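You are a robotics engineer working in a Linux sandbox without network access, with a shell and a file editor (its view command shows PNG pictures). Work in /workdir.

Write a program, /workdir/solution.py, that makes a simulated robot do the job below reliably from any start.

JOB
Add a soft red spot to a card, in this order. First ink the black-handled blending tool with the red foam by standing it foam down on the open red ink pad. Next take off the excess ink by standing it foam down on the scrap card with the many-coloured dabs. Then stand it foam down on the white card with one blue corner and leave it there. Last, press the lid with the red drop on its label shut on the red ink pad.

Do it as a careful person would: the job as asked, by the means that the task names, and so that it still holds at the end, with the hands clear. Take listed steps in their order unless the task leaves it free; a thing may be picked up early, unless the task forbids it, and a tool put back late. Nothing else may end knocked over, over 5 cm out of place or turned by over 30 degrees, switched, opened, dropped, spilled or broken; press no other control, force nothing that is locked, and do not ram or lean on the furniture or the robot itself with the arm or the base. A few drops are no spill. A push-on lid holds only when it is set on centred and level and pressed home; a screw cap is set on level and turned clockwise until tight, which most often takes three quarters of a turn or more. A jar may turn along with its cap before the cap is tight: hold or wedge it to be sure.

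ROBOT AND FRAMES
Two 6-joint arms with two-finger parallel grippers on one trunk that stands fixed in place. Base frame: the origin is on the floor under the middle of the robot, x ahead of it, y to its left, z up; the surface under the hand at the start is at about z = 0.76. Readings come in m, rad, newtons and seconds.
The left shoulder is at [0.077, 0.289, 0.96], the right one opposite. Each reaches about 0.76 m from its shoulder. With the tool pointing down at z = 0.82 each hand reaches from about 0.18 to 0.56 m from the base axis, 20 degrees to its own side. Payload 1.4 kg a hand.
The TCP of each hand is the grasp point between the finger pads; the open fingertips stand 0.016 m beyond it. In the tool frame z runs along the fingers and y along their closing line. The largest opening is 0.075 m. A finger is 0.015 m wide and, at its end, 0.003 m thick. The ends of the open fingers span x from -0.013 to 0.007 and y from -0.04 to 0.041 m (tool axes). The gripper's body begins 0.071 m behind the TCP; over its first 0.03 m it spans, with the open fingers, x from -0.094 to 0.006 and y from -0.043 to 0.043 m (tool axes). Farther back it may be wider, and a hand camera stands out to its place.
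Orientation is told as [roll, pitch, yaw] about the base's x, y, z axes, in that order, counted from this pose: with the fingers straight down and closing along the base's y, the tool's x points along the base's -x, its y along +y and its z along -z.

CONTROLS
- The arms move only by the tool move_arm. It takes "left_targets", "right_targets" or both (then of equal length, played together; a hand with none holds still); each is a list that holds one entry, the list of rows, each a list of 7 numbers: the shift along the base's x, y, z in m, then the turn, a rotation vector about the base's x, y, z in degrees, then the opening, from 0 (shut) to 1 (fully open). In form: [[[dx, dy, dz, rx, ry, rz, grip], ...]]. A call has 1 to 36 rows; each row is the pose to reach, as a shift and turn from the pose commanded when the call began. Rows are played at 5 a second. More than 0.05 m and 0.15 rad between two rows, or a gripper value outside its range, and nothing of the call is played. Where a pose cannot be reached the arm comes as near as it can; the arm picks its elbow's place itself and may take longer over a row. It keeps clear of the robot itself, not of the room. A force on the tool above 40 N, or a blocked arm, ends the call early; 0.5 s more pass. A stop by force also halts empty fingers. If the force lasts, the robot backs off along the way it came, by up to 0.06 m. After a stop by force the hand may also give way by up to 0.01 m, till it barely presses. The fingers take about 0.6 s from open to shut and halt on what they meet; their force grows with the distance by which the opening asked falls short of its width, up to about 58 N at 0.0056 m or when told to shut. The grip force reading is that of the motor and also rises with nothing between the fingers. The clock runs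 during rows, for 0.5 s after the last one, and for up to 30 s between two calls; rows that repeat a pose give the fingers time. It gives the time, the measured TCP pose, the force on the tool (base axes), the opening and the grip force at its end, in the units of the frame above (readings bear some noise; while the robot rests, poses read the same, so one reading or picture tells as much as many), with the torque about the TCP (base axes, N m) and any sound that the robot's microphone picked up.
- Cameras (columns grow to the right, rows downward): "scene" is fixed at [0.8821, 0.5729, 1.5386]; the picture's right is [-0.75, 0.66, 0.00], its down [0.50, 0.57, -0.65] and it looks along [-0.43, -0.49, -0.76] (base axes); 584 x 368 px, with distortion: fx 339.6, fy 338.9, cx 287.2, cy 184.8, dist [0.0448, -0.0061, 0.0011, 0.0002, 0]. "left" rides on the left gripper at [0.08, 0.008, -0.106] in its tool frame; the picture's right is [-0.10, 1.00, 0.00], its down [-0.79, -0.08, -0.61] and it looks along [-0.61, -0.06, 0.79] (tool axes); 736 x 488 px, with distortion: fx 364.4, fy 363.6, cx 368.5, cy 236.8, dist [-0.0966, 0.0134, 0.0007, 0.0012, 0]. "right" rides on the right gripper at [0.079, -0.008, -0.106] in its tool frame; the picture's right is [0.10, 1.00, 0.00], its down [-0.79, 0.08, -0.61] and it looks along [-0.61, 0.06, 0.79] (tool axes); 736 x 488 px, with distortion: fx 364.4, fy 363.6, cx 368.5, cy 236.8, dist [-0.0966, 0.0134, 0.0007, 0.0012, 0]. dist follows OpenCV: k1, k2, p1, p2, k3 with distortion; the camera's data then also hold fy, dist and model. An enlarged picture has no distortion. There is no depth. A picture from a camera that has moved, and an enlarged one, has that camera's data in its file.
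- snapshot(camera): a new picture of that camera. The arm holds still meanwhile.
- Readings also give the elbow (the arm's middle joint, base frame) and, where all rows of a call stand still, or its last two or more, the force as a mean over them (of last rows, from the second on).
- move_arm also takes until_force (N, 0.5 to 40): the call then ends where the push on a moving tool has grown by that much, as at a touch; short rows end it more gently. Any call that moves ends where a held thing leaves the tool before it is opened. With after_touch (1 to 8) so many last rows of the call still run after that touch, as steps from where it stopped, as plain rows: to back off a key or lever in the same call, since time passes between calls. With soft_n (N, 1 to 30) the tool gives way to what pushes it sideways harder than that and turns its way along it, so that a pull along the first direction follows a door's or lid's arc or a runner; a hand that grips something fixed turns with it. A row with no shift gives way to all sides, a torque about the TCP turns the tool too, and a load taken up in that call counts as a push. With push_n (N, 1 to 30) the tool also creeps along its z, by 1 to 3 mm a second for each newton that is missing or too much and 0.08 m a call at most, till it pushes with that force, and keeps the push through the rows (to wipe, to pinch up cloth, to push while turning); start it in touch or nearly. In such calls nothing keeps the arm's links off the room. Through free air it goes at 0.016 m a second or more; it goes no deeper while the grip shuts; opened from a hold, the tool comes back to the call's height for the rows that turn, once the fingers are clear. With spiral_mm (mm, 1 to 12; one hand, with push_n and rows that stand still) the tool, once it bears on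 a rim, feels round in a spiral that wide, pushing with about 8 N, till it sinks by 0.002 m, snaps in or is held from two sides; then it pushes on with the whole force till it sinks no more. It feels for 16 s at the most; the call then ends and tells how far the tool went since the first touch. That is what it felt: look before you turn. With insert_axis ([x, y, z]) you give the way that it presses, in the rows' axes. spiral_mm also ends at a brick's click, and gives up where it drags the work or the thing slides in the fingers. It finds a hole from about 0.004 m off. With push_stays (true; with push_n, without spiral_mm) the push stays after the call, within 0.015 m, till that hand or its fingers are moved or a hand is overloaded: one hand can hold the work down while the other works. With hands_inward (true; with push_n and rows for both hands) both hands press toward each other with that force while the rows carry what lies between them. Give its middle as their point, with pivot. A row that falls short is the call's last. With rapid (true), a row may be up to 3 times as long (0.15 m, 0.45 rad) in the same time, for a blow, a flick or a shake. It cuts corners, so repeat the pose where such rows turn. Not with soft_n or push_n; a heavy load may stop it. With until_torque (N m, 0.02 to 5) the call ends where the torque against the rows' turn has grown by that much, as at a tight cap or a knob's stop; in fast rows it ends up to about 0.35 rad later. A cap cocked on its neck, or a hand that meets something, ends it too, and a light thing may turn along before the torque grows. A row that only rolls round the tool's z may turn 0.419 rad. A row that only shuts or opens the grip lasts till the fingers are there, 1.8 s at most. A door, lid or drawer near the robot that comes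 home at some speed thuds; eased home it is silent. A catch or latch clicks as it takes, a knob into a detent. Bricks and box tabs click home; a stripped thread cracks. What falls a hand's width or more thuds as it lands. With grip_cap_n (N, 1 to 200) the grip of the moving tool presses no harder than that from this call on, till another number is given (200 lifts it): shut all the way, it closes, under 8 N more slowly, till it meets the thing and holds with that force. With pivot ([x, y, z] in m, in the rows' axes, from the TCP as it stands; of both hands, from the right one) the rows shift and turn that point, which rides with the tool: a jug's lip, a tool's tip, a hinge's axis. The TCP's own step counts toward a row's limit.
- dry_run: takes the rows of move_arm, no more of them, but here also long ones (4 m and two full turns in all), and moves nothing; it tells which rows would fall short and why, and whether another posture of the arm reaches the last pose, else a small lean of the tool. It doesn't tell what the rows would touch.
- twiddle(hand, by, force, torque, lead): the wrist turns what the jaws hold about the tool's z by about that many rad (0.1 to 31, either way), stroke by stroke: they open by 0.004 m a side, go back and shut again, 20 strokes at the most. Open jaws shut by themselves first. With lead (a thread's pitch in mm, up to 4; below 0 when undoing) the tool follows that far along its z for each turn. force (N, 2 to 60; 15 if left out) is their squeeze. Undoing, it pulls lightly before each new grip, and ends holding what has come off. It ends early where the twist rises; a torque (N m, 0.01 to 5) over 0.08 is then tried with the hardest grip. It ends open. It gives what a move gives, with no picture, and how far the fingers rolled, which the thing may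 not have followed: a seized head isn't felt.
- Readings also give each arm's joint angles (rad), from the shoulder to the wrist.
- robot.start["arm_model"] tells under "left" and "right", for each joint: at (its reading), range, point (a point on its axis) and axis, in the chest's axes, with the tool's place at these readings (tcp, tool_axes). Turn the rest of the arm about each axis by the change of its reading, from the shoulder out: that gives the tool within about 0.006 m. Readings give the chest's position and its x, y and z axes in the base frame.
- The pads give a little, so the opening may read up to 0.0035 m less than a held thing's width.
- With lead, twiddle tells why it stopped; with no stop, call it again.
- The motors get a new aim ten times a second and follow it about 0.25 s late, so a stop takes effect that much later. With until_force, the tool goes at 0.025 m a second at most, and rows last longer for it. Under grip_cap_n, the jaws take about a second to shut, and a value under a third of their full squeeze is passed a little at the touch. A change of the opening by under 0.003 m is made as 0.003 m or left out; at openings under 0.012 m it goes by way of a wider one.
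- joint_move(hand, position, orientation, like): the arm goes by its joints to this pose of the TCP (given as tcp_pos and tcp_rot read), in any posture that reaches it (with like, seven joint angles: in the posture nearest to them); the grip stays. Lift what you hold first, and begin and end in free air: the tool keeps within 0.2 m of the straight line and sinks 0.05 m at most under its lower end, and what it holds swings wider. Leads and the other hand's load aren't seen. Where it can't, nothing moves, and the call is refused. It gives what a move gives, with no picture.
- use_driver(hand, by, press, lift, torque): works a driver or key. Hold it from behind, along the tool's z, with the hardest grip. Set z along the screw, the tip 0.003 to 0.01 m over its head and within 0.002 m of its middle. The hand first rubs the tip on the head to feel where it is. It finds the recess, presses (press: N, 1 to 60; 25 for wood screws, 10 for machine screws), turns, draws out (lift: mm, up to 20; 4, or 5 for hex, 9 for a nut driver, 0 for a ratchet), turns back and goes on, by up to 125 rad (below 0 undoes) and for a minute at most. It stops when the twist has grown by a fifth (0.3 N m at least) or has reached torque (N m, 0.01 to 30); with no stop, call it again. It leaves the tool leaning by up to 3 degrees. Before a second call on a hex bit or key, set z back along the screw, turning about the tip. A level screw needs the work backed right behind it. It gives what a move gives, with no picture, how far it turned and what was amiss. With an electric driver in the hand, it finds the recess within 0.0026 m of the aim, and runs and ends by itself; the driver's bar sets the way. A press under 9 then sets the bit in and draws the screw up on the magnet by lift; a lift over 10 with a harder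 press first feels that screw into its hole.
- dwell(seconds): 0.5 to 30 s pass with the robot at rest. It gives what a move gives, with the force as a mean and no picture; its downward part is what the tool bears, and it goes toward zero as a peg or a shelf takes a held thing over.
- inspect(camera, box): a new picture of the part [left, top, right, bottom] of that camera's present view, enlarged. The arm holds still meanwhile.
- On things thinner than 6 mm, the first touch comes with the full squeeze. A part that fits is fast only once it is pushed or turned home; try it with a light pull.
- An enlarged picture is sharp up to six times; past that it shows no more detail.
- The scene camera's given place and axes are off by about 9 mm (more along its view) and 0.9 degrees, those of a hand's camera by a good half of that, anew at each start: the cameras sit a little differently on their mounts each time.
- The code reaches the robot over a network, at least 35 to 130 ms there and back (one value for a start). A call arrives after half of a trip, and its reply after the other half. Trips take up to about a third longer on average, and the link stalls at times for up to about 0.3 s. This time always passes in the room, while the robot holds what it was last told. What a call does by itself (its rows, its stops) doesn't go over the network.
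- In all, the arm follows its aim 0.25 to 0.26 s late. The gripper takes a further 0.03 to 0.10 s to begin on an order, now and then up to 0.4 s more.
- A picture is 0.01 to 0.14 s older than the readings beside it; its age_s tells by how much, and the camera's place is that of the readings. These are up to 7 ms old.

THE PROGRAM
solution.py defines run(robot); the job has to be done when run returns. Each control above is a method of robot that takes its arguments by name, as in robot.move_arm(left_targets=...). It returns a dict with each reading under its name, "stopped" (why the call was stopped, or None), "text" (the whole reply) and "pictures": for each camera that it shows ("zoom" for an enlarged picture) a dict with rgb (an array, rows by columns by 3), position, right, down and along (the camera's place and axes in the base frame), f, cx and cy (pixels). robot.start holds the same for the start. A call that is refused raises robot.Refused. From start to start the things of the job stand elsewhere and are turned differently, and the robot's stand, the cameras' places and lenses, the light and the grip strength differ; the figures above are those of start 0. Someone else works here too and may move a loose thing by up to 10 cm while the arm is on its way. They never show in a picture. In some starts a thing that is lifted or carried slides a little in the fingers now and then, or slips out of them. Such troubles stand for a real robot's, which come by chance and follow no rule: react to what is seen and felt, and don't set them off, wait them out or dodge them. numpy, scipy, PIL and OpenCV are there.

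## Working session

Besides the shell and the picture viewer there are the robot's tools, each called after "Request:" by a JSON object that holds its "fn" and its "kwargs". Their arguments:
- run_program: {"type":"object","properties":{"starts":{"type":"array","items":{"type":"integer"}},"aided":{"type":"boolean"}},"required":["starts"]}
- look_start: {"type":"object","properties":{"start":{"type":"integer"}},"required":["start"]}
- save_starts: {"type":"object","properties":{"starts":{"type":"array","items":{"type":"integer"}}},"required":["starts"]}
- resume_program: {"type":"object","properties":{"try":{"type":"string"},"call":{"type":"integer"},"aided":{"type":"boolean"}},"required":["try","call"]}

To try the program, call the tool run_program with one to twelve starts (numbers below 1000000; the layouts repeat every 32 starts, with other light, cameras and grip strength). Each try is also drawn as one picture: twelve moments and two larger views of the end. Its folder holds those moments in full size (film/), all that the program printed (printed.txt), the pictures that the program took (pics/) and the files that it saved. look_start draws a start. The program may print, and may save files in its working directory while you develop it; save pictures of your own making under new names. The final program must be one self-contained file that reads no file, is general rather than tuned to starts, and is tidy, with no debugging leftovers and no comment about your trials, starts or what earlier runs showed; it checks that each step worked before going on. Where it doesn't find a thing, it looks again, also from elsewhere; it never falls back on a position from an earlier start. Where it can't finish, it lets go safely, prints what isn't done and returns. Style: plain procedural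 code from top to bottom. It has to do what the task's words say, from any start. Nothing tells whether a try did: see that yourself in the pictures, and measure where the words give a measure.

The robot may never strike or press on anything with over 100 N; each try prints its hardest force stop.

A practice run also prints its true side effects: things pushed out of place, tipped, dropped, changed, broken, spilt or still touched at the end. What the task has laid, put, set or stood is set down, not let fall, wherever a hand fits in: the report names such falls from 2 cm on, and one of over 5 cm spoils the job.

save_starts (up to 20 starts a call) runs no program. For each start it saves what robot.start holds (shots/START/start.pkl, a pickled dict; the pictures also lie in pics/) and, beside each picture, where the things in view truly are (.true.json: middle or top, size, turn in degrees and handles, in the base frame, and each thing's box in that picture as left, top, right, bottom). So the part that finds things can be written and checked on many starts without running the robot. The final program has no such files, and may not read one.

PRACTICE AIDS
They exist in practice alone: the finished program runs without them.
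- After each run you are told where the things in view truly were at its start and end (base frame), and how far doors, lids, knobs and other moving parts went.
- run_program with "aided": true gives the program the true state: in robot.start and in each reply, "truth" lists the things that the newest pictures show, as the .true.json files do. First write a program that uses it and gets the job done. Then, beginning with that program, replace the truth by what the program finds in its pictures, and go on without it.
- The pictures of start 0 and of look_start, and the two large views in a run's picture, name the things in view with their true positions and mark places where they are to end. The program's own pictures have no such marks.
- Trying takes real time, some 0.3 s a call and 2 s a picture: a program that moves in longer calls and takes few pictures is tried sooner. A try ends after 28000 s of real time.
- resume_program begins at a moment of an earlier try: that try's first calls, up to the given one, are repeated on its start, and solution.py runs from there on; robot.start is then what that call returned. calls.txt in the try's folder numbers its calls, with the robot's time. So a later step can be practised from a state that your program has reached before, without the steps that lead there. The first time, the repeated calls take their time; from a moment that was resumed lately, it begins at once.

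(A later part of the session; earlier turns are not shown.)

```bash
cd /workdir && cat dev/main.py
```

```text
"""Ink the red blending tool, blot it, stand it on the white card and shut the red ink pad.

The right arm does the job by its hand camera. Things are found by their colours and then
measured by fitting their outlines. Since they lie level on the table, these measures also
show how far the true hand lies from its readings. Poses are 4 x 4 matrices; lengths are in m.
"""
from contextlib import suppress
from types import SimpleNamespace

import cv2
import numpy as np
from numpy.linalg import inv, norm
from scipy.ndimage import map_coordinates
from scipy.optimize import least_squares
from scipy.spatial.transform import Rotation

TOOL, PAD, LID = "red blending tool", "red ink pad", "red lid"
SCRAP, CARD = "scrap card", "white card"

TABLE_Z = 0.76
FELT_Z = 0.0155                     # the ink felt over the table
SEAT_Z = 0.0047                     # the pad's flange, on which the shut lid sits
TIP_Z = 0.019                       # where the fingertips touch, beyond the TCP
CLEAR_Z = TABLE_Z + 0.135           # the TCP when the empty hand crosses the table
CARRY_Z = TABLE_Z + 0.038           # the underside of a carried thing
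FULL_GAP = 0.075
OPEN_GAP = {TOOL: 0.052, LID: FULL_GAP}
HELD_GAP = {TOOL: (0.026, 0.034), LID: (0.058, 0.071)}
GRIP_HEIGHT = {TOOL: 0.007, LID: 0.0025}                # the fingertips over a thing's underside
LEANS = {TOOL: (20, 25, 15, 30, 10, 35, 5, 0, 40), LID: (0, 10, 20, 30, -10)}
FINGERS_DOWN = np.diag([-1.0, 1.0, -1.0])
LEFT_PARK = np.array([0.28, 0.42, 0.97])
LOOKOUTS = [((0.27, -0.27, 0.99), 0, 0), ((0.33, -0.42, 0.98), -20, 10),     # tip, yaw, lean
            ((0.40, -0.26, 0.98), 5, 20), ((0.33, -0.12, 0.98), 30, 5),
            ((0.42, -0.06, 0.96), 25, 25), ((0.22, -0.20, 0.96), 10, -10),
            ((0.24, -0.48, 0.96), -25, -5), ((0.42, -0.44, 0.96), -15, 25)]


class Mishap(Exception):
    """A step didn't work."""


def check(condition, otherwise):
    if not condition:
        raise Mishap(otherwise)


# ---------------------------------------------------------------- poses and shapes

def frame(place=(0, 0, 0), turn=(0, 0, 0)):
    """The pose with this place and rotation vector."""
    pose = np.eye(4)
    pose[:3, :3] = Rotation.from_rotvec(turn).as_matrix()
    pose[:3, 3] = place
    return pose


def apply(pose, points):
    return np.asarray(points) @ pose[:3, :3].T + pose[:3, 3]


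def turn_of(pose):
    return Rotation.from_matrix(pose[:3, :3]).as_rotvec()


def yaw_of(pose):
    return np.arctan2(pose[1, 0], pose[0, 0])


def tilt_of(pose):
    return np.degrees(np.arccos(np.clip(pose[2, 2], -1, 1)))


def resting(pose, height):
    """The level pose at this height over the same spot."""
    return frame((*pose[:2, 3], height), (0, 0, yaw_of(pose)))


def shifted(pose, by):
    return frame(by) @ pose


def tcp_pose(place, angles):
    """The TCP's pose from a place and [roll, pitch, yaw] as the robot tells them."""
    pose = frame(place)
    pose[:3, :3] = Rotation.from_euler("xyz", angles).as_matrix() @ FINGERS_DOWN
    return pose


def hand_at(tip, yaw, lean):
    """The hand with its fingertips at tip, facing yaw, the fingers leaning forward (degrees)."""
    return tcp_pose(tip, np.radians([0, -lean, yaw])) @ frame((0, 0, -TIP_Z))


def rounded(half_x, half_y, radius, *heights, per_corner=6):
    """Points round a rectangle with rounded corners, at each of the heights."""
    angles = np.linspace(0, np.pi / 2, per_corner) + np.pi / 2 * np.arange(4)[:, None]
    x = np.array([[1], [-1], [-1], [1]]) * (half_x - radius) + radius * np.cos(angles)
    y = np.array([[1], [1], [-1], [-1]]) * (half_y - radius) + radius * np.sin(angles)
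    return np.vstack([np.c_[x.ravel(), y.ravel(), np.full(x.size, z)] for z in heights])


def ring(radius, *heights, count=32):
    angles = np.arange(count) * 2 * np.pi / count
    return np.vstack([np.c_[radius * np.cos(angles), radius * np.sin(angles), np.full(count, z)] for z in heights])


def border(half_x, half_y, z):
    """Twelve points along the sides of a rectangle."""
    marks = [(x, y) for x in (-1, -0.4, 0.4, 1) for y in (-1, -0.4, 0.4, 1) if 1 in (abs(x), abs(y))]
    return np.array([(x * half_x, y * half_y, z) for x, y in marks])


FELT = rounded(0.0375, 0.0244, 0.0015, 0.011, FELT_Z)
PAD_SHELL = np.vstack([rounded(0.048, 0.0345, 0.007, 0, SEAT_Z), FELT])
LABEL = rounded(0.04043, 0.02666, 0.0031, 0.014)
LID_SHELL = np.vstack([rounded(0.048, 0.0345, 0.0067, 0, 0.0041), rounded(0.045, 0.0308, 0.0053, 0.0138)])
SHEET = rounded(0.07, 0.054, 0.0002, 0.0005, per_corner=2)
BULB = np.vstack([ring(r / 1000, z / 1000) for r, z in [
    (5, 46), (6.5, 52), (7.4, 58), (8.3, 63), (8.65, 67), (8.65, 70), (7.9, 73), (6.2, 75.7),
    (3.6, 77.4), (0.5, 78.2)]])
FINGER = np.array([(5, 0, 16), (5, 2.5, 16), (-4, 0, 16), (-62, 0, -30), (-75, 0, -70),
                   (6, 23, -45), (6, 27, -66), (6, 0, -70)]) / 1000
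PALM = np.array([(0.006, y, z) for y in (-0.07, 0.07) for z in (-0.063, -0.1)])
TIP_MARKS = np.array([(0.0048, -0.0388, 0.016), (0.0048, 0.0388, 0.016)])

# The convex parts of each thing: the picture layer that falls off at a part's outline, the
# part's points, and the heights between which that outline is a clear edge.
OUTLINES = {
    TOOL: [("light", ring(0.01525, 0.009, 0.0253), (0, 0.0092)),
           ("shade", ring(0.00845, 0.0253, 0.026), (0, 0.0254)), ("shade", BULB, (0.047, 1))],
    PAD: [("redness", FELT, (FELT_Z - 0.0001, 1)), ("shade", PAD_SHELL, (-1, SEAT_Z + 0.0001))],
    LID: [("light", LABEL, (-1, 1)), ("shade", LID_SHELL, (-1, 1))],
    SCRAP: [("peak", SHEET, (-1, 1))],
    CARD: [("peak", SHEET, (-1, 1))],
}
BODIES = {TOOL: [ring(0.016, 0, 0.0253), np.vstack([BULB, ring(0.005, 0.025)])],
          LID: [LID_SHELL]}

# The colours by which each thing is known, and where they lie on it. The faint ones may be lost
# in glare or shade, so they only decide between things that are otherwise alike.
FAINT = ("near red", "near blue")
TEAL_DAB = ring(0.005, 0, count=4) + (0.05, -0.037, 0)
SHEET_COLOURS = [("paper", np.vstack([[(-0.03, 0, 0)], border(0.05, 0.038, 0), border(0.065, 0.049, 0)])),
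                 ("no paper", np.vstack([border(0.076, 0.06, 0), border(0.088, 0.072, 0)]))]
COLOURS = {
    TOOL: [("dark", np.array([(0, 0, z) for z in (0.064, 0.071, 0.056, 0.048, 0.04, 0.028)])),
           ("wood", ring(0.012, 0.0253, count=12)), ("no dark", ring(0.016, 0.066, count=12)),
           ("near red", ring(0.012, 0.002, count=6))],
    PAD: [("red", np.vstack([[(0.026, 0, FELT_Z)], border(0.034, 0.021, FELT_Z)])),
          ("dark", border(0.043, 0.03, 0.007))],
    LID: [("red", np.vstack([[(0, 0, 0)], ring(0.007, 0, count=6)]) + (0.024, 0, 0.014)),
          ("plain", border(0.036, 0.022, 0.014)), ("no red", border(0.013, 0.014, 0.014) - (0.015, 0, 0)),
          ("dark", border(0.044, 0.03, 0.012))],
    SCRAP: SHEET_COLOURS + [("teal", TEAL_DAB)],
    CARD: SHEET_COLOURS + [("no teal", TEAL_DAB), ("no teal", -TEAL_DAB),
                           ("near blue", np.array([(0.065, -0.049, 0)]))],
}


# ---------------------------------------------------------------- the arm

def joint_effects(s, angles, read):
    """How each error of the arm shifts and turns the hand: joints, arm's foot, camera mount."""
    model, chain, columns = s.arm_model, s.chest, []
    for point, axis, at, angle in zip(model["point"], model["axis"], model["at"], angles):
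        if any(axis):
            direction = chain[:3, :3] @ axis
            columns.append(np.r_[np.cross(direction, read[:3, 3] - apply(chain, point)), direction])
            chain = chain @ frame(point, np.multiply(axis, angle - at)) @ frame(np.negative(point))
    mount = np.vstack([np.zeros((3, 3)), read[:3, :3]])
    return np.hstack([np.transpose(columns), np.eye(6)[:, :3], mount])


def corrected(read, error):
    """A pose shifted by error[:3] and turned on the spot by error[3:]."""
    return frame(read[:3, 3] + error[:3], error[3:]) @ frame(-read[:3, 3]) @ read


def take_readings(s, reply):
    s.reply = reply
    s.read = tcp_pose(reply["right_tcp_pos"], reply["right_tcp_rot"])
    s.effects = joint_effects(s, reply["right_joint angles"], s.read)
    s.gap = reply["right_finger_gap"]
    s.snapped = s.snapped or "snap" in str(reply.get("heard"))


def hand(s):
    """Where the hand truly is, as far as known."""
    return corrected(s.read, s.effects @ s.errors)


def rows_to(s, goals, step, turn_step=0.12):
    """Rows through the true hand poses in goals. The wrist never turns round by the back."""
    def coordinates(pose):
        return np.r_[pose[:3, 3], Rotation.from_matrix(pose[:3, :3] @ FINGERS_DOWN).as_euler("xyz")]

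    rows, begin = [], coordinates(s.read)
    for goal in goals:
        end = coordinates(corrected(goal, -s.effects @ s.errors))
        count = int(min(35, max(norm((end - begin)[:3]) / step, norm((end - begin)[3:]) / turn_step) + 1))
        for k in range(1, count + 1):
            now = begin + (end - begin) * k / count
            turn = turn_of(tcp_pose(now[:3], now[3:]) @ inv(s.read))
            rows.append([*(now[:3] - s.read[:3, 3]).tolist(), *np.degrees(turn).tolist(), s.opening])
        begin = end
    return rows


def play(s, rows, **options):
    """Play rows on the right arm. False if they were stopped; a mishap if the load is lost."""
    take_readings(s, s.robot.move_arm(right_targets=[rows], **options))
    if s.held and (s.gap < HELD_GAP[s.held][0] or "left the tool" in str(s.reply["stopped"])):
        lost, s.held, s.opening = s.held, None, s.gap / FULL_GAP
        s.seen[lost] = SimpleNamespace(shot=SimpleNamespace(read=s.read, effects=s.effects),
                                       pose=inv(s.mount) @ s.grasp)
        raise Mishap(f"the {lost} slipped out of the fingers")
    return not s.reply["stopped"]


def move(s, goal, step=0.03):
    rows = rows_to(s, [goal], step)
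    return play(s, rows + rows[-1:])


def miss(pose, goal):
    """The distance and the angle (degrees) between two poses."""
    return norm(pose[:3, 3] - goal[:3, 3]), np.degrees(norm(turn_of(inv(pose) @ goal)))


def settle(s, goal, step=0.018):
    """Move to goal, and once or twice more for what the soft joints fall short by."""
    for _ in range(3):
        distance, angle = miss(hand(s), goal)
        if (distance > 0.008 or angle > 3) and not move(s, goal, step):
            return False
    return True


def lower(s, goal, stride, line=(0, 0, 1)):
    """Go down a line to goal, in strides that each make up for the error sideways. False if blocked."""
    for _ in range(20):
        above = hand(s)[2, 3] - goal[2, 3]
        if above < 0.001 + stride / 10:
            return True
        on_line = shifted(goal, np.multiply(line, max(0, above - stride)))
        if not move(s, on_line, 0.01) or s.reply["right_ft_force"][2] > 10:
            break
    return False


def push(s, force):
    """Creep straight down, or back up, until the hand pushes with this force."""
    return play(s, [[0, 0, 0, 0, 0, 0, s.opening]] * 15, push_n=force, insert_axis=[0, 0, -1])


def rise(s):
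    """Lift the empty hand clear of all that stands on the table."""
    for _ in range(3):
        if hand(s)[2, 3] < CLEAR_Z - 0.012:
            move(s, shifted(hand(s), (0, 0, CLEAR_Z - hand(s)[2, 3])), 0.02)


def travel(s, goal):
    """Take the empty hand to goal, or over it, above all that stands on the table."""
    rise(s)
    return move(s, shifted(goal, (0, 0, max(0, CLEAR_Z - goal[2, 3]))), 0.035)


def set_grip(s, gap, **options):
    s.opening = gap / FULL_GAP
    return play(s, [[0, 0, 0, 0, 0, 0, s.opening]] * 3, **options)


def reachable(s, goals):
    rows = rows_to(s, goals, 1.0, 1.2)
    return "would fall short" not in s.robot.dry_run(right_targets=[rows])["text"]


def bearing(s, place):
    """The direction of a place from the right shoulder, in degrees."""
    x, y = (np.asarray(place) - apply(s.chest, s.arm_model["point"][0]))[:2]
    return np.degrees(np.arctan2(y, x))


# ---------------------------------------------------------------- seeing

def lens_pose(picture):
    axes = np.transpose([picture["right"], picture["down"], picture["along"]])
    return frame(picture["position"], Rotation.from_matrix(axes).as_rotvec())


def project(picture, points):
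    """The pixels of points that are given in the camera's frame."""
    depth = np.maximum(points[..., 2], 0.005)
    x, y = points[..., 0] / depth, points[..., 1] / depth
    k1, k2, p1, p2, k3 = picture["dist"]
    r2 = x * x + y * y
    scale = 1 + r2 * (k1 + r2 * (k2 + r2 * k3))
    return np.stack([picture["cx"] + picture["f"] * (x * scale + 2 * p1 * x * y + p2 * (r2 + 2 * x * x)),
                     picture["cy"] + picture["fy"] * (y * scale + 2 * p2 * x * y + p1 * (r2 + 2 * y * y))], -1)


def pixel_values(layer, pixels):
    """A yes-or-no layer at these pixels; no outside of the picture."""
    size = np.array(layer.shape[::-1])
    at = np.rint(np.clip(pixels, -1, size)).astype(int) + 1
    return np.pad(layer, 1)[at[..., 1], at[..., 0]]


def sample(layer, pixels):
    return map_coordinates(layer, [pixels[..., 1], pixels[..., 0]], order=1, mode="nearest")


def grown(layer, pixels):
    disc = cv2.getStructuringElement(cv2.MORPH_ELLIPSE, (2 * pixels + 1, 2 * pixels + 1))
    return cv2.dilate(layer.astype(np.uint8), disc) > 0


def covered(picture, solids):
    """The pixels that these convex solids (in the camera's frame) cover, with a margin."""
    layer = np.zeros(picture["rgb"].shape[:2], np.uint8)
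    for solid in solids:
        pixels = np.clip(project(picture, solid), -2000, 2000).astype(np.int32)
        cv2.fillConvexPoly(layer, cv2.convexHull(pixels), 1)
    return grown(layer, 4)


def make_view(s, shot):
    """Add to a shot the part that the hand leaves free, and layers of brightness and colour."""
    fingers = [(FINGER + (0, shot.gap / 2, 0)) * (1, side, 1) for side in (-1, 1)]
    free = ~covered(shot.picture, [apply(inv(s.mount), solid) for solid in fingers + [PALM]])
    rgb = cv2.GaussianBlur(shot.picture["rgb"].astype(np.float32), (0, 0), 0.8)
    r, g, b = rgb[..., 0], rgb[..., 1], rgb[..., 2]
    top = rgb.max(2)
    table_r, table_g, _ = np.median(rgb[free & (r > 1.08 * g) & (r < 1.7 * g) & (g > b)], axis=0)
    red, dark = (r > 1.8 * g) & (r > 0.6 * table_r), top < 0.6 * table_r
    paper, teal = top > min(1.6 * table_r, 225), (r < 0.75 * g) & (g > table_r) & (b < 1.25 * g)
    layers = {"light": r, "shade": -r, "redness": r - g, "peak": top, "red": red, "no red": ~red,
              "dark": dark, "no dark": ~dark, "plain": ~dark & ~red, "paper": paper, "no paper": ~paper,
              "teal": teal, "no teal": ~teal, "wood": (g > 1.15 * table_g) & (b < 0.86 * g),
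              "near red": grown((r > 1.6 * g) & ~dark, 8), "near blue": grown(paper & (b > 1.06 * r), 8)}
    return SimpleNamespace(shot=shot, picture=shot.picture, free=free, layers=layers)


def take_shot(s):
    picture = s.robot.snapshot(camera="right")["pictures"]["right"]
< truncated lines 349-471 >
...ose by its edges. Gives a sight, or None if they don't bear it out."""
    picture, first = view.picture, inv(camera(s, view.shot)) @ guess
    first = first @ frame(best_shift(view, name, first, free))
    stiffness = np.diag(1 / np.square([0.02, 0.02, 0.003 * doubt, 0.017 * doubt, 0.017 * doubt, 0.2]))
    change = np.zeros(6)

    def posed(by):
        return first @ frame(by[:3], by[3:])

    for reach in (0.004, 0.003, 0.003, 0.002, 0.001, 0.0005):
        reach = max(2, reach * picture["f"] / norm(first[:3, 3]))
        parts, whole = [], 0
        for layer, points, heights in OUTLINES[name]:
            points, pixels, normals = outline(picture, posed(change), points, heights)
            shown = pixel_values(free, pixels)
            whole += len(shown)
            edges, steepness = find_edges(view.layers[layer], pixels[shown], normals[shown], reach)
            parts.append((points[shown], normals[shown], edges, steepness > 2.5))
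        points, normals, edges, sharp = map(np.concatenate, zip(*parts))
        if sharp.sum() < 20:
            return None

        def offsets(by):
            return ((project(picture, apply(posed(by), points)) - edges) * normals).sum(1)

        for _ in range(3):
            off = offsets(change)
            slopes = np.array([offsets(change + d) - off for d in 1e-6 * np.eye(6)]) / 1e-6
            weighted = slopes * sharp / (1 + (4 * off / reach) ** 2) * 400 / reach / len(off)
            change -= np.linalg.solve(weighted @ slopes.T + stiffness, weighted @ off + stiffness @ change)
    match = np.mean(sharp & (np.abs(offsets(change)) < 1))
    if match < 0.75 or len(points) < 0.3 * whole:
        return None
    return SimpleNamespace(name=name, shot=view.shot, pose=posed(change), shown=len(points) / whole, match=match)


def has_colours(view, sight, free):
    """Whether a sighted thing has its colours, as far as they show."""
    for colour, points in COLOURS[sight.name]:
        pixels = project(view.picture, apply(sight.pose, points))
        shown = pixel_values(view.layers[colour], pixels)[pixel_values(free, pixels)]
        if colour not in FAINT and len(shown) > 3 and shown.mean() < 0.25:
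            return False
    return True


def where(s, name):
    """A thing's pose in the base frame when it was last seen."""
    return camera(s, s.seen[name].shot) @ s.seen[name].pose


def free_of(s, view, names):
    """The part of a view that neither the hand nor these things cover."""
    to_camera = inv(camera(s, view.shot))
    poses = {name: inv(s.mount) @ s.grasp if name == s.held else to_camera @ where(s, name) for name in names}
    return view.free & ~covered(view.picture, [apply(poses[name], solid) for name in names for solid in BODIES[name]])


def guesses(s, view, name, reach):
    """Poses at which to expect a thing: where it was last seen, then where its colours show."""
    around = None
    if name in s.seen:
        last = where(s, name) if name in s.handled else resting(where(s, name), TABLE_Z)
        around = last[:3, 3]
        yield last, False
    for height in (0, FELT_Z) if name in s.handled else (0,):
        for guess in search(s, view, name, frame((0, 0, TABLE_Z + height)), around, reach):
            yield guess, name in s.handled


def see(s, view, name, doubt=1, reach=0.16):
    """Look for a thing in a view, within reach of where it was last seen. True if it shows."""
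    free = free_of(s, view, [other for other in BODIES if other != name and other in s.seen])
    for guess, strayed in guesses(s, view, name, reach):
        sight = fit_outline(s, view, name, guess, free, 4 if strayed else doubt)
        if sight and (name == TOOL or has_colours(view, sight, free)):
            s.seen[name] = sight
            if name != TOOL and name not in s.handled and sight.shown > 0.75:
                s.sights.append(sight)
                calibrate_arm(s)
            return True
    return False


def see_held(s, view):
    """Measure how the held thing sits in the hand."""
    sight = fit_outline(s, view, s.held, camera(s, view.shot) @ inv(s.mount) @ s.grasp, view.free, 2)
    if sight is not None:
        s.seen[s.held], s.grasp = sight, s.mount @ sight.pose
    return sight is not None


def survey(s):
    """Look over the table from above, calibrate the camera and the arm, and find all five things."""
    shots, mounted = [], False
    for tip, yaw, lean in LOOKOUTS:
        move(s, hand_at(tip, yaw, lean), 0.04)
        shots.append(take_shot(s))
        if len(shots) < 4:
            continue
        fresh = shots[-1:] if mounted else shots
        mounted = mounted or calibrate_mount(s, shots)
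        for shot in fresh if mounted else []:
            view = make_view(s, shot)
            for name in (SCRAP, CARD, PAD, LID, TOOL):
                see(s, view, name, doubt=4)
        if len(s.seen) == len(OUTLINES):
            return
    raise Mishap("not found: " + ", ".join(name for name in OUTLINES if name not in s.seen))


def start_state(robot):
    start = robot.start
    s = SimpleNamespace(robot=robot, arm_model=start["arm_model"]["right"], chest=frame(start["chest position"]),
                        errors=np.zeros(12), opening=1.0, seen={}, sights=[], held=None, grasp=None,
                        origin=None, handled=set(), snapped=False)
    s.chest[:3, :3] = np.transpose(start["chest axes"])
    take_readings(s, start)
    s.mount = s.told_mount = inv(s.read) @ lens_pose(start["pictures"]["right"])
    return s


def park_left(robot):
    way = LEFT_PARK - robot.start["left_tcp_pos"]
    count = int(norm(way) / 0.04) + 1
    robot.move_arm(left_targets=[[[*(way * k / count).tolist(), 0, 0, 0, 1] for k in range(1, count + 1)]])


# ---------------------------------------------------------------- handling

def place_of(s, name):
    return where(s, name)[:3, 3]


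def find(s, name):
    """Look for a thing from the lookouts: first near its last place, then anywhere."""
    def off_centre(lookout):
        x, y, z = apply(inv(lookout @ s.mount), place_of(s, name))
        return np.hypot(x / 2, y + 0.3 * z)

    rise(s)
    set_grip(s, FULL_GAP)
    for count, lookout in enumerate(sorted((hand_at(*lookout) for lookout in LOOKOUTS), key=off_centre)):
        travel(s, lookout)
        if see(s, take_view(s), name, reach=0.16 if count < 2 else 1):
            return
    raise Mishap("not found: " + name)


def locate(s, *names):
    """Find things anew: from where the hand is, or else from the lookouts."""
    view = take_view(s)
    for name in [name for name in names if not see(s, view, name)]:
        find(s, name)


def seat_on(s, name, target):
    """The pose in which the tool or the lid rests on the target."""
    height = 0.0005 if target != PAD else FELT_Z if name == TOOL else SEAT_Z
    return resting(where(s, target), place_of(s, target)[2] + height)


def heading(s, name, pose):
    """The yaw of a hand on this thing: away from the shoulder, but along the lid's long side."""
    ahead = bearing(s, pose[:3, 3])
    return ahead if name == TOOL else ahead + (np.degrees(yaw_of(pose)) - ahead + 90) % 180 - 90


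def grip_on(s, name, pose, lean):
    """The hand that grips the tool by its wooden disc, or the lid across its rim."""
    level_grip = hand_at(pose[:3, 3] + (0, 0, GRIP_HEIGHT[name]), heading(s, name, pose), lean)
    return pose @ inv(resting(pose, pose[2, 3])) @ level_grip


def holding_at(s, pose, height):
    """The hand that holds its load level at this height over pose."""
    grip = inv(s.grasp)
    yaw = np.radians(heading(s, s.held, pose)) - np.arctan2(-grip[0, 1], grip[1, 1])
    if s.held == LID:
        yaw = yaw_of(pose) + np.pi * np.round((yaw - yaw_of(pose)) / np.pi)
    return frame((*pose[:2, 3], height), (0, 0, yaw)) @ grip


def choose_lean(s, name, target):
    """A lean of the hand with which the arm reaches both the thing and its seat on the target."""
    poses = (where(s, name), seat_on(s, name, target))
    for lean in LEANS[name]:
        if reachable(s, [shifted(grip_on(s, name, pose, lean), (0.008, 0, up))
                         for pose in poses for up in (0.04, 0)]):
            return lean
    raise Mishap(f"the arm can't take the {name} to the {target}")


def look_at_load(s):
    """Take a view, and make sure that it shows the load in the hand."""
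    view = take_view(s)
    check(see_held(s, view), f"the {s.held} isn't held properly")
    return view


def hover(s, name, goal_for):
    """Go to goal_for(the thing's pose) and look, until the thing is seen where it was expected."""
    for _ in range(3):
        before = where(s, name)
        check(travel(s, goal_for(before)) and settle(s, goal_for(before)), "the hand is blocked")
        check(see(s, take_view(s), name), f"the {name} is gone")
        if miss(where(s, name), before)[0] < 0.015:
            return
    raise Mishap(f"the {name} doesn't stay in place")


def pick(s, name, lean):
    """Go down to a thing, looking again on the way, and grip it."""
    set_grip(s, OPEN_GAP[name])
    hover(s, name, lambda pose: shifted(grip_on(s, name, pose, lean), (0, 0, 0.1)))
    for up, stride in ((0.03, 0.025), (0, 0.008)):
        before = where(s, name)
        check(lower(s, shifted(grip_on(s, name, before, lean), (0, 0, up)), stride), "the hand is blocked")
        check(see(s, take_view(s), name) and miss(where(s, name), before)[0] < 0.008, f"the {name} has moved")
    s.handled.add(name)
    set_grip(s, 0, grip_cap_n=22)
    check(HELD_GAP[name][0] < s.gap < HELD_GAP[name][1], f"the fingers missed the {name}")
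    s.held, s.origin, s.grasp = name, where(s, name), inv(hand(s)) @ where(s, name)
    look_at_load(s)


def carry_over(s, pose):
    check(settle(s, holding_at(s, pose, CARRY_Z)), "the load is blocked")


def glance_at(s, target):
    """Carry the load to spots by the target until the target shows."""
    spots = [(0, 0), (0.08, 0)] if s.held == TOOL else []
    spots += [(0, 0.085), (0, -0.085), (0.09, 0.085), (0.09, -0.085), (-0.08, 0.085), (-0.08, -0.085)]
    over = holding_at(s, seat_on(s, s.held, target), CARRY_Z)
    sideways = over[:3, 1] * (1, 1, 0)
    goals = [shifted(over, back * np.cross(sideways, (0, 0, -1)) + side * sideways) for back, side in spots]
    if s.held == LID:
        goals[:2] = sorted(goals[:2], key=lambda goal: miss(goal, hand(s))[0])
        goals = [goal for goal in goals if norm((goal[:3, 3] - place_of(s, TOOL))[:2]) > 0.11]
    for goal in goals:
        check(move(s, goal, 0.018), "the load is blocked")
        if see(s, look_at_load(s), target):
            return
    raise Mishap(f"the {target} is gone")


def set_down(s, seat):
    """Lower the load straight onto a seat, until it bears on it lightly."""
    lower(s, holding_at(s, seat, seat[2, 3] + 0.004), 0.01)
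    push(s, 2)


def hook_lid(s, seat):
    """Bring the lid in aslant, one corner first: that corner catches the pad's and lines the two up."""
    level = holding_at(s, seat, seat[2, 3]) @ s.grasp
    x, y = -np.sign(apply(inv(level), place_of(s, TOOL))[:2])
    outward = level[:3, :3] @ (x, y, 0)
    tilted = level @ frame(turn=(-0.13 * y, 0.095 * x, 0))
    hooked, line = shifted(tilted, (0, 0, 0.006) - 0.003 * outward) @ inv(s.grasp), outward + (0, 0, 1)
    check(settle(s, shifted(hooked, 0.03 * line)), "the load is blocked")
    lower(s, hooked, 0.005, line)
    move(s, shifted(level, (0, 0, -0.003) - 0.005 * outward) @ inv(s.grasp), 0.003)
    push(s, 2)


def let_go(s):
    """Open the fingers, if they are shut on something, and lift the hand clear."""
    s.held = None
    if s.opening == 0:
        set_grip(s, min(FULL_GAP, s.gap + 0.022))
    rise(s)


def put_back(s):
    """Set the load, if there is one, down where it was taken from, and let go."""
    with suppress(Mishap):
        if s.held:
            carry_over(s, where(s, s.held))
            carry_over(s, s.origin)
            set_down(s, s.origin)
            look_at_load(s)
    let_go(s)


def transfer(s, name, target):
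    """Take the tool or the lid to the target, set it on and let go. False if that went amiss."""
    try:
        pick(s, name, choose_lean(s, name, target))
        carry_over(s, s.origin)
        glance_at(s, target)
        seat = seat_on(s, name, target)
        if name == LID:
            hook_lid(s, seat)
        else:
            carry_over(s, seat)
            look_at_load(s)
            set_down(s, seat)
        see_held(s, take_view(s))
        check(miss(hand(s) @ s.grasp, seat)[0] < 0.02, f"the {name} doesn't get down onto the {target}")
    except Mishap as mishap:
        print(f"Trying again: {mishap}.")
        put_back(s)
        return False
    let_go(s)
    return True


def press_lid(s):
    """Press the middle of the lid with the fingertips, harder and harder until it snaps."""
    lid = where(s, LID)
    touch = hand_at(lid[:3, 3] + (0, 0, 0.014), heading(s, LID, lid), choose_lean(s, LID, PAD))
    set_grip(s, 0.02)
    if lower(s, shifted(touch, (0, 0, 0.03)), 0.03) and lower(s, shifted(touch, (0, 0, 0.004)), 0.01):
        for force in (15, 24, 32):
            if not push(s, force) or s.snapped:
                break
    push(s, 1)
    rise(s)
    set_grip(s, FULL_GAP)


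# ---------------------------------------------------------------- the job

def tool_stands_on(s, target):
    foot = inv(seat_on(s, TOOL, target)) @ where(s, TOOL)
    room = (0.018, 0.008, 0.01) if target == PAD else (0.025, 0.025, 0.012)
    return tilt_of(foot) < 8 and all(np.abs(foot[:3, 3]) < room)


def lid_is_seated(s):
    lid = inv(seat_on(s, LID, PAD)) @ where(s, LID)
    return tilt_of(lid) < 2.4 and all(np.abs(lid[:3, 3]) < (0.03, 0.03, 0.004))


def stand_tool_on(s, target):
    for _ in range(6):
        placed = transfer(s, TOOL, target)
        locate(s, TOOL, target)
        if placed and tool_stands_on(s, target):
            return
    raise Mishap("the tool doesn't stand on the " + target)


def shut_pad(s):
    find(s, PAD)
    for _ in range(6):
        transfer(s, LID, PAD)
        locate(s, LID)
        if lid_is_seated(s):
            press_lid(s)
            locate(s, LID)
        if s.snapped:
            return
    raise Mishap("the lid doesn't snap shut")


def run(robot):
    s = start_state(robot)
    to_do = ["ink the tool", "blot it on the scrap card", "stand it on the white card", "shut the ink pad"]
    try:
        park_left(robot)
        survey(s)
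        for target in (PAD, SCRAP, CARD):
            stand_tool_on(s, target)
            to_do.pop(0)
        shut_pad(s)
        to_do = ["leave the tool standing on the white card"]
        find(s, TOOL)
        locate(s, CARD)
        if not tool_stands_on(s, CARD):
            stand_tool_on(s, CARD)
        print("Done: the tool is inked and blotted and stands on the white card; the pad is shut.")
    except (Mishap, robot.Refused) as why:
        put_back(s)
        print(f"Not done: {'; '.join(to_do)} ({why}).")
```

```bash
cd /workdir && cat dev/debug.py dev/mk.sh dev/sum.sh dev/lg.sh dev/ed.py; ls runs
```

```text
# ================================================================ development logging
import pickle as _pickle, sys as _sys, traceback as _tb
_TN = {TOOL: 'blending tool for red ink', PAD: 'red ink pad', LID: 'red ink pad lid',
       SCRAP: 'scrap card with trial dabs', CARD: 'white card with a blue corner'}
_LOG, _TXT, _S, _N, _TR = [], [], [None], [0], {}
np.set_printoptions(precision=1, suppress=True, linewidth=200)
_print = print


def _say(*a):
    _TXT.append('%3d ' % _N[0] + ' '.join(str(x) for x in a))


def print(*a):
    _say('>>', *a)
    if _LOUD: _print(*a)


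class _Robot:
    def __init__(self, r):
        self.r, self.start, self.Refused = r, r.start, r.Refused

    def __getattr__(self, name):
        def call(**kw):
            d = getattr(self.r, name)(**kw)
            _N[0] += 1
            keep = dict(d)
            keep['pictures'] = {k: {a: b for a, b in p.items() if a != 'rgb'} for k, p in d.get('pictures', {}).items()}
            _LOG.append((_N[0], name, kw, keep))
            for t in d.get('truth') or []:
                _TR[t['name']] = t
            f, chain = _sys._getframe(1), []
            while f and f.f_code.co_name not in ('run', '_run') and len(chain) < 6:
                chain.append(f.f_code.co_name); f = f.f_back
            who = '/'.join(c for c in chain[::-1] if c not in ('play', 'take_shot') and c[0] not in '<_')
            if 'right_tcp_pos' in d and _S[0] is not None:
                s = _S[0]; read = tcp_pose(d['right_tcp_pos'], d['right_tcp_rot'])
                h = corrected(read, joint_effects(s, d['right_joint angles'], read) @ s.errors)
                rows = (kw.get('right_targets') or [[[0] * 7]])[0]
                _say('%-28s t%.0f' % (who, d['time_s']), 'tip', (apply(h, (0, 0, TIP_Z)) - (0, 0, TABLE_Z)) * 1000, 'd', np.array(rows[-1][:3]) * 1000,
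                     'F', np.round(d['right_ft_force']), 'gap %.1f %.0fN' % (d['right_finger_gap'] * 1000, d['right_grip_force']),
                     {k: v for k, v in kw.items() if 'targets' not in k} or '', d['stopped'] or '',
                     *['%s=%s' % (k, v) for k, v in d.items() if 'sound' in k or 'short' in k or 'heard' in k])
            elif name != 'dry_run':
                _say(who, name)
            return d
        return call


_fit = fit_outline
def fit_outline(s, view, name, guess, free, doubt):
    sight = _fit(s, view, name, guess, free, doubt)
    _LOG.append((_N[0], 'fit', name, dict(guess=inv(camera(s, view.shot)) @ guess, pose=sight and sight.pose, gap=view.shot.gap, doubt=doubt,
                                          mount=s.mount, camera=camera(s, view.shot), grasp=s.grasp, held=s.held)))
    if sight is None:
        _say('     no fit', name, (guess[:3, 3] - (0, 0, TABLE_Z)) * 1000)
    else:
        P = camera(s, view.shot) @ sight.pose; t = _TR.get(_TN[name])
        _say('     %-17s' % name, (P[:3, 3] - (0, 0, TABLE_Z)) * 1000, 'yaw %.1f tilt %.1f shown %.2f match %.2f' % (np.degrees(yaw_of(P)), tilt_of(P), sight.shown, sight.match),
             'inhand %s' % ((s.mount @ sight.pose)[:3, 3] * 1000) if s.held == name else '',
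             '| true %s %s' % (np.round((np.array(t['centre']) - (0, 0, TABLE_Z)) * 1000), 'y%s t%s' % (t.get('yaw'), t.get('tilt'))) if t else '')
    return sight


_start_state = start_state
def start_state(robot):
    _S[0] = _start_state(robot)
    return _S[0]


_LOUD = False
_run = run
def run(robot):
    try:
        _run(_Robot(robot))
    except BaseException:
        _say(_tb.format_exc()); _print(_tb.format_exc()[-400:])
    finally:
        open('log.txt', 'w').write('\n'.join(_TXT) + '\n')
        _pickle.dump(({k: v for k, v in robot.start.items() if k != 'pictures'}, _LOG), open('log.pkl', 'wb'))
#!/bin/sh
cd /workdir; cat dev/main.py dev/debug.py > solution.py; python3 -c "import solution"
#!/bin/sh
# dev/sum.sh RUNNO : prints and stops of each start of a run
for d in /workdir/runs/$1_start*; do echo "== $(basename $d) calls $(tail -n1 $d/log.txt | awk '{print $1}') nofit $(grep -c 'no fit' $d/log.txt)"; grep -A14 'Traceback' $d/log.txt; grep '>>\|stopped\|heard' $d/log.txt | sed 's/   */ /g; s/; the commanded.*//; s/stand_tool_on\///; s/shut_pad\///; s/{.push_n.: \([0-9]*\).*}/push\1/' | cut -c1-200; done
#!/bin/sh
# dev/lg.sh RUN from to : compact log
awk -v a=${2:-0} -v b=${3:-9999} '$1>=a && $1<=b || $1!~/^[0-9]+$/' /workdir/runs/$1/log.txt | grep -v 'snapshot$' | sed 's/stand_tool_on\///; s/shut_pad\///; s/\/move//; s/   */ /g; s/\[ /[/g; s/shown/sh/; s/match/m/; s/red blending //; s/red ink //; s/red //; s/; the commanded.*//' | cut -c1-190
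"helpers to edit main.py"
P='/workdir/dev/main.py'; T=[open(P).read()]
def between(a,b,new):
    t=T[0]; i=t.index(a); j=t.index(b,i) if b else len(t); T[0]=t[:i]+new+t[j:]
def rep(a,b):
    assert T[0].count(a)==1,(T[0].count(a),a); T[0]=T[0].replace(a,b)
def save(): open(P,'w').write(T[0])
003_start0
004_start0
005_start1
005_start13
005_start2
005_start24
005_start29
005_start8
006_start0
007_start1
007_start2
008_start0
008_start3
009_start1
009_start2
009_start3
010_start1
010_start2
010_start3
010_start4
011_start1
011_start2
011_start4
012_start2
012_start4
012_start5
012_start6
013_start10
013_start11
013_start12
013_start6
013_start7
013_start9
```

```bash
cd /workdir && sed -n 345,475p dev/main.py
```

```text
def take_shot(s):
    picture = s.robot.snapshot(camera="right")["pictures"]["right"]
    s.read = lens_pose(picture) @ inv(s.told_mount)
    return SimpleNamespace(picture=picture, read=s.read, effects=s.effects, gap=s.gap)


def take_view(s):
    return make_view(s, take_shot(s))


def camera(s, shot):
    return corrected(shot.read, shot.effects @ s.errors) @ s.mount


def calibrate_mount(s, shots):
    """Find where the camera sits on the hand from the two open fingertips in its pictures."""
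    picture = shots[0].picture
    still = np.median([cv2.GaussianBlur(shot.picture["rgb"][..., 0], (0, 0), 0.7) for shot in shots], axis=0)
    tips = []
    for column, row in project(picture, apply(inv(s.told_mount), TIP_MARKS)).astype(int):
        window = still[row - 60:row + 90, column - 70:column + 70]
        threshold = (np.percentile(window[-30:], 20) + np.median(window[:30])) / 2 + 3
        _, labels = cv2.connectedComponents((window < threshold).astype(np.uint8))
        rows, columns = np.nonzero(labels == np.bincount(labels[-1])[1:].argmax() + 1)
        tips.append((column - 70 + columns[rows <= rows.min() + 2].mean(), row - 60.5 + rows.min()))
    fit = least_squares(lambda by: (project(picture, apply(inv(shifted(s.told_mount, by)), TIP_MARKS))
                                    - tips).ravel(), np.zeros(3), x_scale=0.001)
    if np.abs(fit.fun).max() > 3 or norm(fit.x) > 0.03:
        return False
    s.mount = shifted(s.told_mount, fit.x)
    return True


def calibrate_arm(s):
    """Fit the arm's errors so that flat things lie level on the table and stay where they are."""
    reads = np.array([sight.shot.read for sight in s.sights])
    effects = np.array([sight.shot.effects for sight in s.sights])
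    in_hand = np.array([s.mount @ sight.pose for sight in s.sights])
    unturned = reads[:, :3, :3] @ in_hand[:, :3]
    ranges = np.array([[norm(sight.pose[:3, 3])] for sight in s.sights])
    names = [sight.name for sight in s.sights]
    earlier = [max((j for j in range(i) if names[j] == name), default=i) for i, name in enumerate(names)]
    usual = np.r_[np.full(6, 0.05), np.full(3, 0.02), np.full(3, 0.01)]

    def residuals(errors):
        error = effects @ errors
        turned = Rotation.from_rotvec(error[:, 3:]).as_matrix() @ unturned
        places = turned[:, :, 3] + reads[:, :3, 3] + error[:, :3]
        misfit = np.hstack([turned[:, :2, 2] / (0.005 + 0.1 * ranges ** 2),
                            (places[:, 2:] - TABLE_Z) / (0.01 * ranges),
                            (places - places[earlier])[:, :2] / (0.01 * (ranges + ranges[earlier]))])
        return np.r_[np.arcsinh(misfit).ravel(), errors / usual, error[:, :3].mean(0) / 0.008]

    s.errors = least_squares(residuals, s.errors, x_scale=usual).x


def search(s, view, name, rest, around, reach):
    """The few poses, shifts and yaws of rest, at which the thing's colours match best near a place."""
    to_camera = inv(camera(s, view.shot))
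    groups = [(view.layers[colour] & view.free, apply(rest, points), 0 if colour in FAINT else 0.5)
              for colour, points in COLOURS[name]]
    anchor = groups[0][1][0] * (1, 1, 0)
    grid = np.mgrid[0.1:0.8:0.0035, -0.8:0.16:0.0035, 0:1].reshape(3, -1).T
    if around is not None:
        grid = grid[norm((grid - around)[:, :2], axis=1) < reach]
    spots = apply(to_camera, grid + groups[0][1][0] - anchor)
    grid = grid[pixel_values(groups[0][0], project(view.picture, spots)) & (norm(spots, axis=1) < 0.55)]
    found = []
    for yaw in np.radians(np.arange(0, 1 if name == TOOL and tilt_of(rest) < 45 else 360, 10)):
        turn = frame(turn=(0, 0, yaw)) @ frame(-anchor)
        places, scores = grid, np.zeros(len(grid))
        for layer, points, least in groups:
            pixels = project(view.picture, apply(to_camera, places[:, None] + apply(turn, points)))
            share = pixel_values(layer, pixels).mean(1)
            places, scores = places[share >= least], (scores + (share if least else share / 4))[share >= least]
        found += [(score, place, turn) for score, place in zip(scores, places)]
    poses = []
    for _, place, turn in sorted(found, key=lambda entry: -entry[0]):
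        pose = frame(place) @ turn @ rest
        if len(poses) < 3 and all(norm(pose[:3, 3] - better[:3, 3]) > 0.03 for better in poses):
            poses.append(pose)
    return poses


def outline(picture, pose, points, heights):
    """Points along a convex part's outline, with their pixels and outward normals."""
    pixels = project(picture, apply(pose, points))
    flat = apply(pose, points)
    hull = cv2.convexHull((flat[:, :2] / np.maximum(flat[:, 2:], 0.005)).astype(np.float32), returnPoints=False)[:, 0]
    hull = np.r_[hull, hull[0]]
    lengths = np.r_[0, np.cumsum(np.minimum(norm(np.diff(pixels[hull], axis=0), axis=1), 2000))]
    along = np.arange(0, lengths[-1] - 0.2, 3.0)
    here, ahead = [np.transpose([np.interp(along + d, lengths, c) for c in points[hull].T]) for d in (0, 0.2)]
    pixels = project(picture, apply(pose, here))
    normals = (project(picture, apply(pose, ahead)) - pixels)[:, ::-1] * (1, -1)
    keep = (heights[0] < here[:, 2]) & (here[:, 2] < heights[1])
    return here[keep], pixels[keep], (normals / (norm(normals, axis=1)[:, None] + 1e-9))[keep]


def find_edges(layer, pixels, normals, reach):
    """Where along each normal, within reach pixels, the layer falls most steeply, and by how much."""
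    steps = np.arange(-np.ceil(reach) - 1, np.ceil(reach) + 1.1, 0.5)
    values = sample(layer, pixels[:, None] + normals[:, None] * steps[:, None])
    fall = values[:, :-2] - values[:, 2:]
    k = fall[:, 1:-1].argmax(1) + 1
    before, peak, after = (fall[np.arange(len(k)), k + d] for d in (-1, 0, 1))
    between = np.clip(0.5 * (before - after) / np.minimum(before - 2 * peak + after, -1e-6), -1, 1)
    return pixels + normals * (steps[k + 1] + 0.5 * between)[:, None], peak


def best_shift(view, name, pose, free):
    """The small level shift of a thing that puts most of its outline on edges."""
    shifts = np.mgrid[-0.008:0.0081:0.001, -0.008:0.0081:0.001, 0:1].reshape(3, -1).T
    scores = -norm(shifts, axis=1)
    for layer, points, heights in OUTLINES[name]:
        points, pixels, normals = outline(view.picture, pose, points, heights)
        shown = pixel_values(free, pixels)
        pixels = project(view.picture, apply(pose, points[shown] + shifts[:, None]))
        inside, outside = (sample(view.layers[layer], pixels + side * normals[shown]) for side in (-1.5, 1.5))
        scores = scores + np.clip(inside - outside, -10, 25).sum(1)
    return shifts[scores.argmax()]


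def fit_outline(s, view, name, guess, free, doubt):
    """Refine a thing's guessed pose by its edges. Gives a sight, or None if they don't bear it out."""
    picture, first = view.picture, inv(camera(s, view.shot)) @ guess
    first = first @ frame(best_shift(view, name, first, free))
    stiffness = np.diag(1 / np.square([0.02, 0.02, 0.003 * doubt, 0.017 * doubt, 0.017 * doubt, 0.2]))
    change = np.zeros(6)
```

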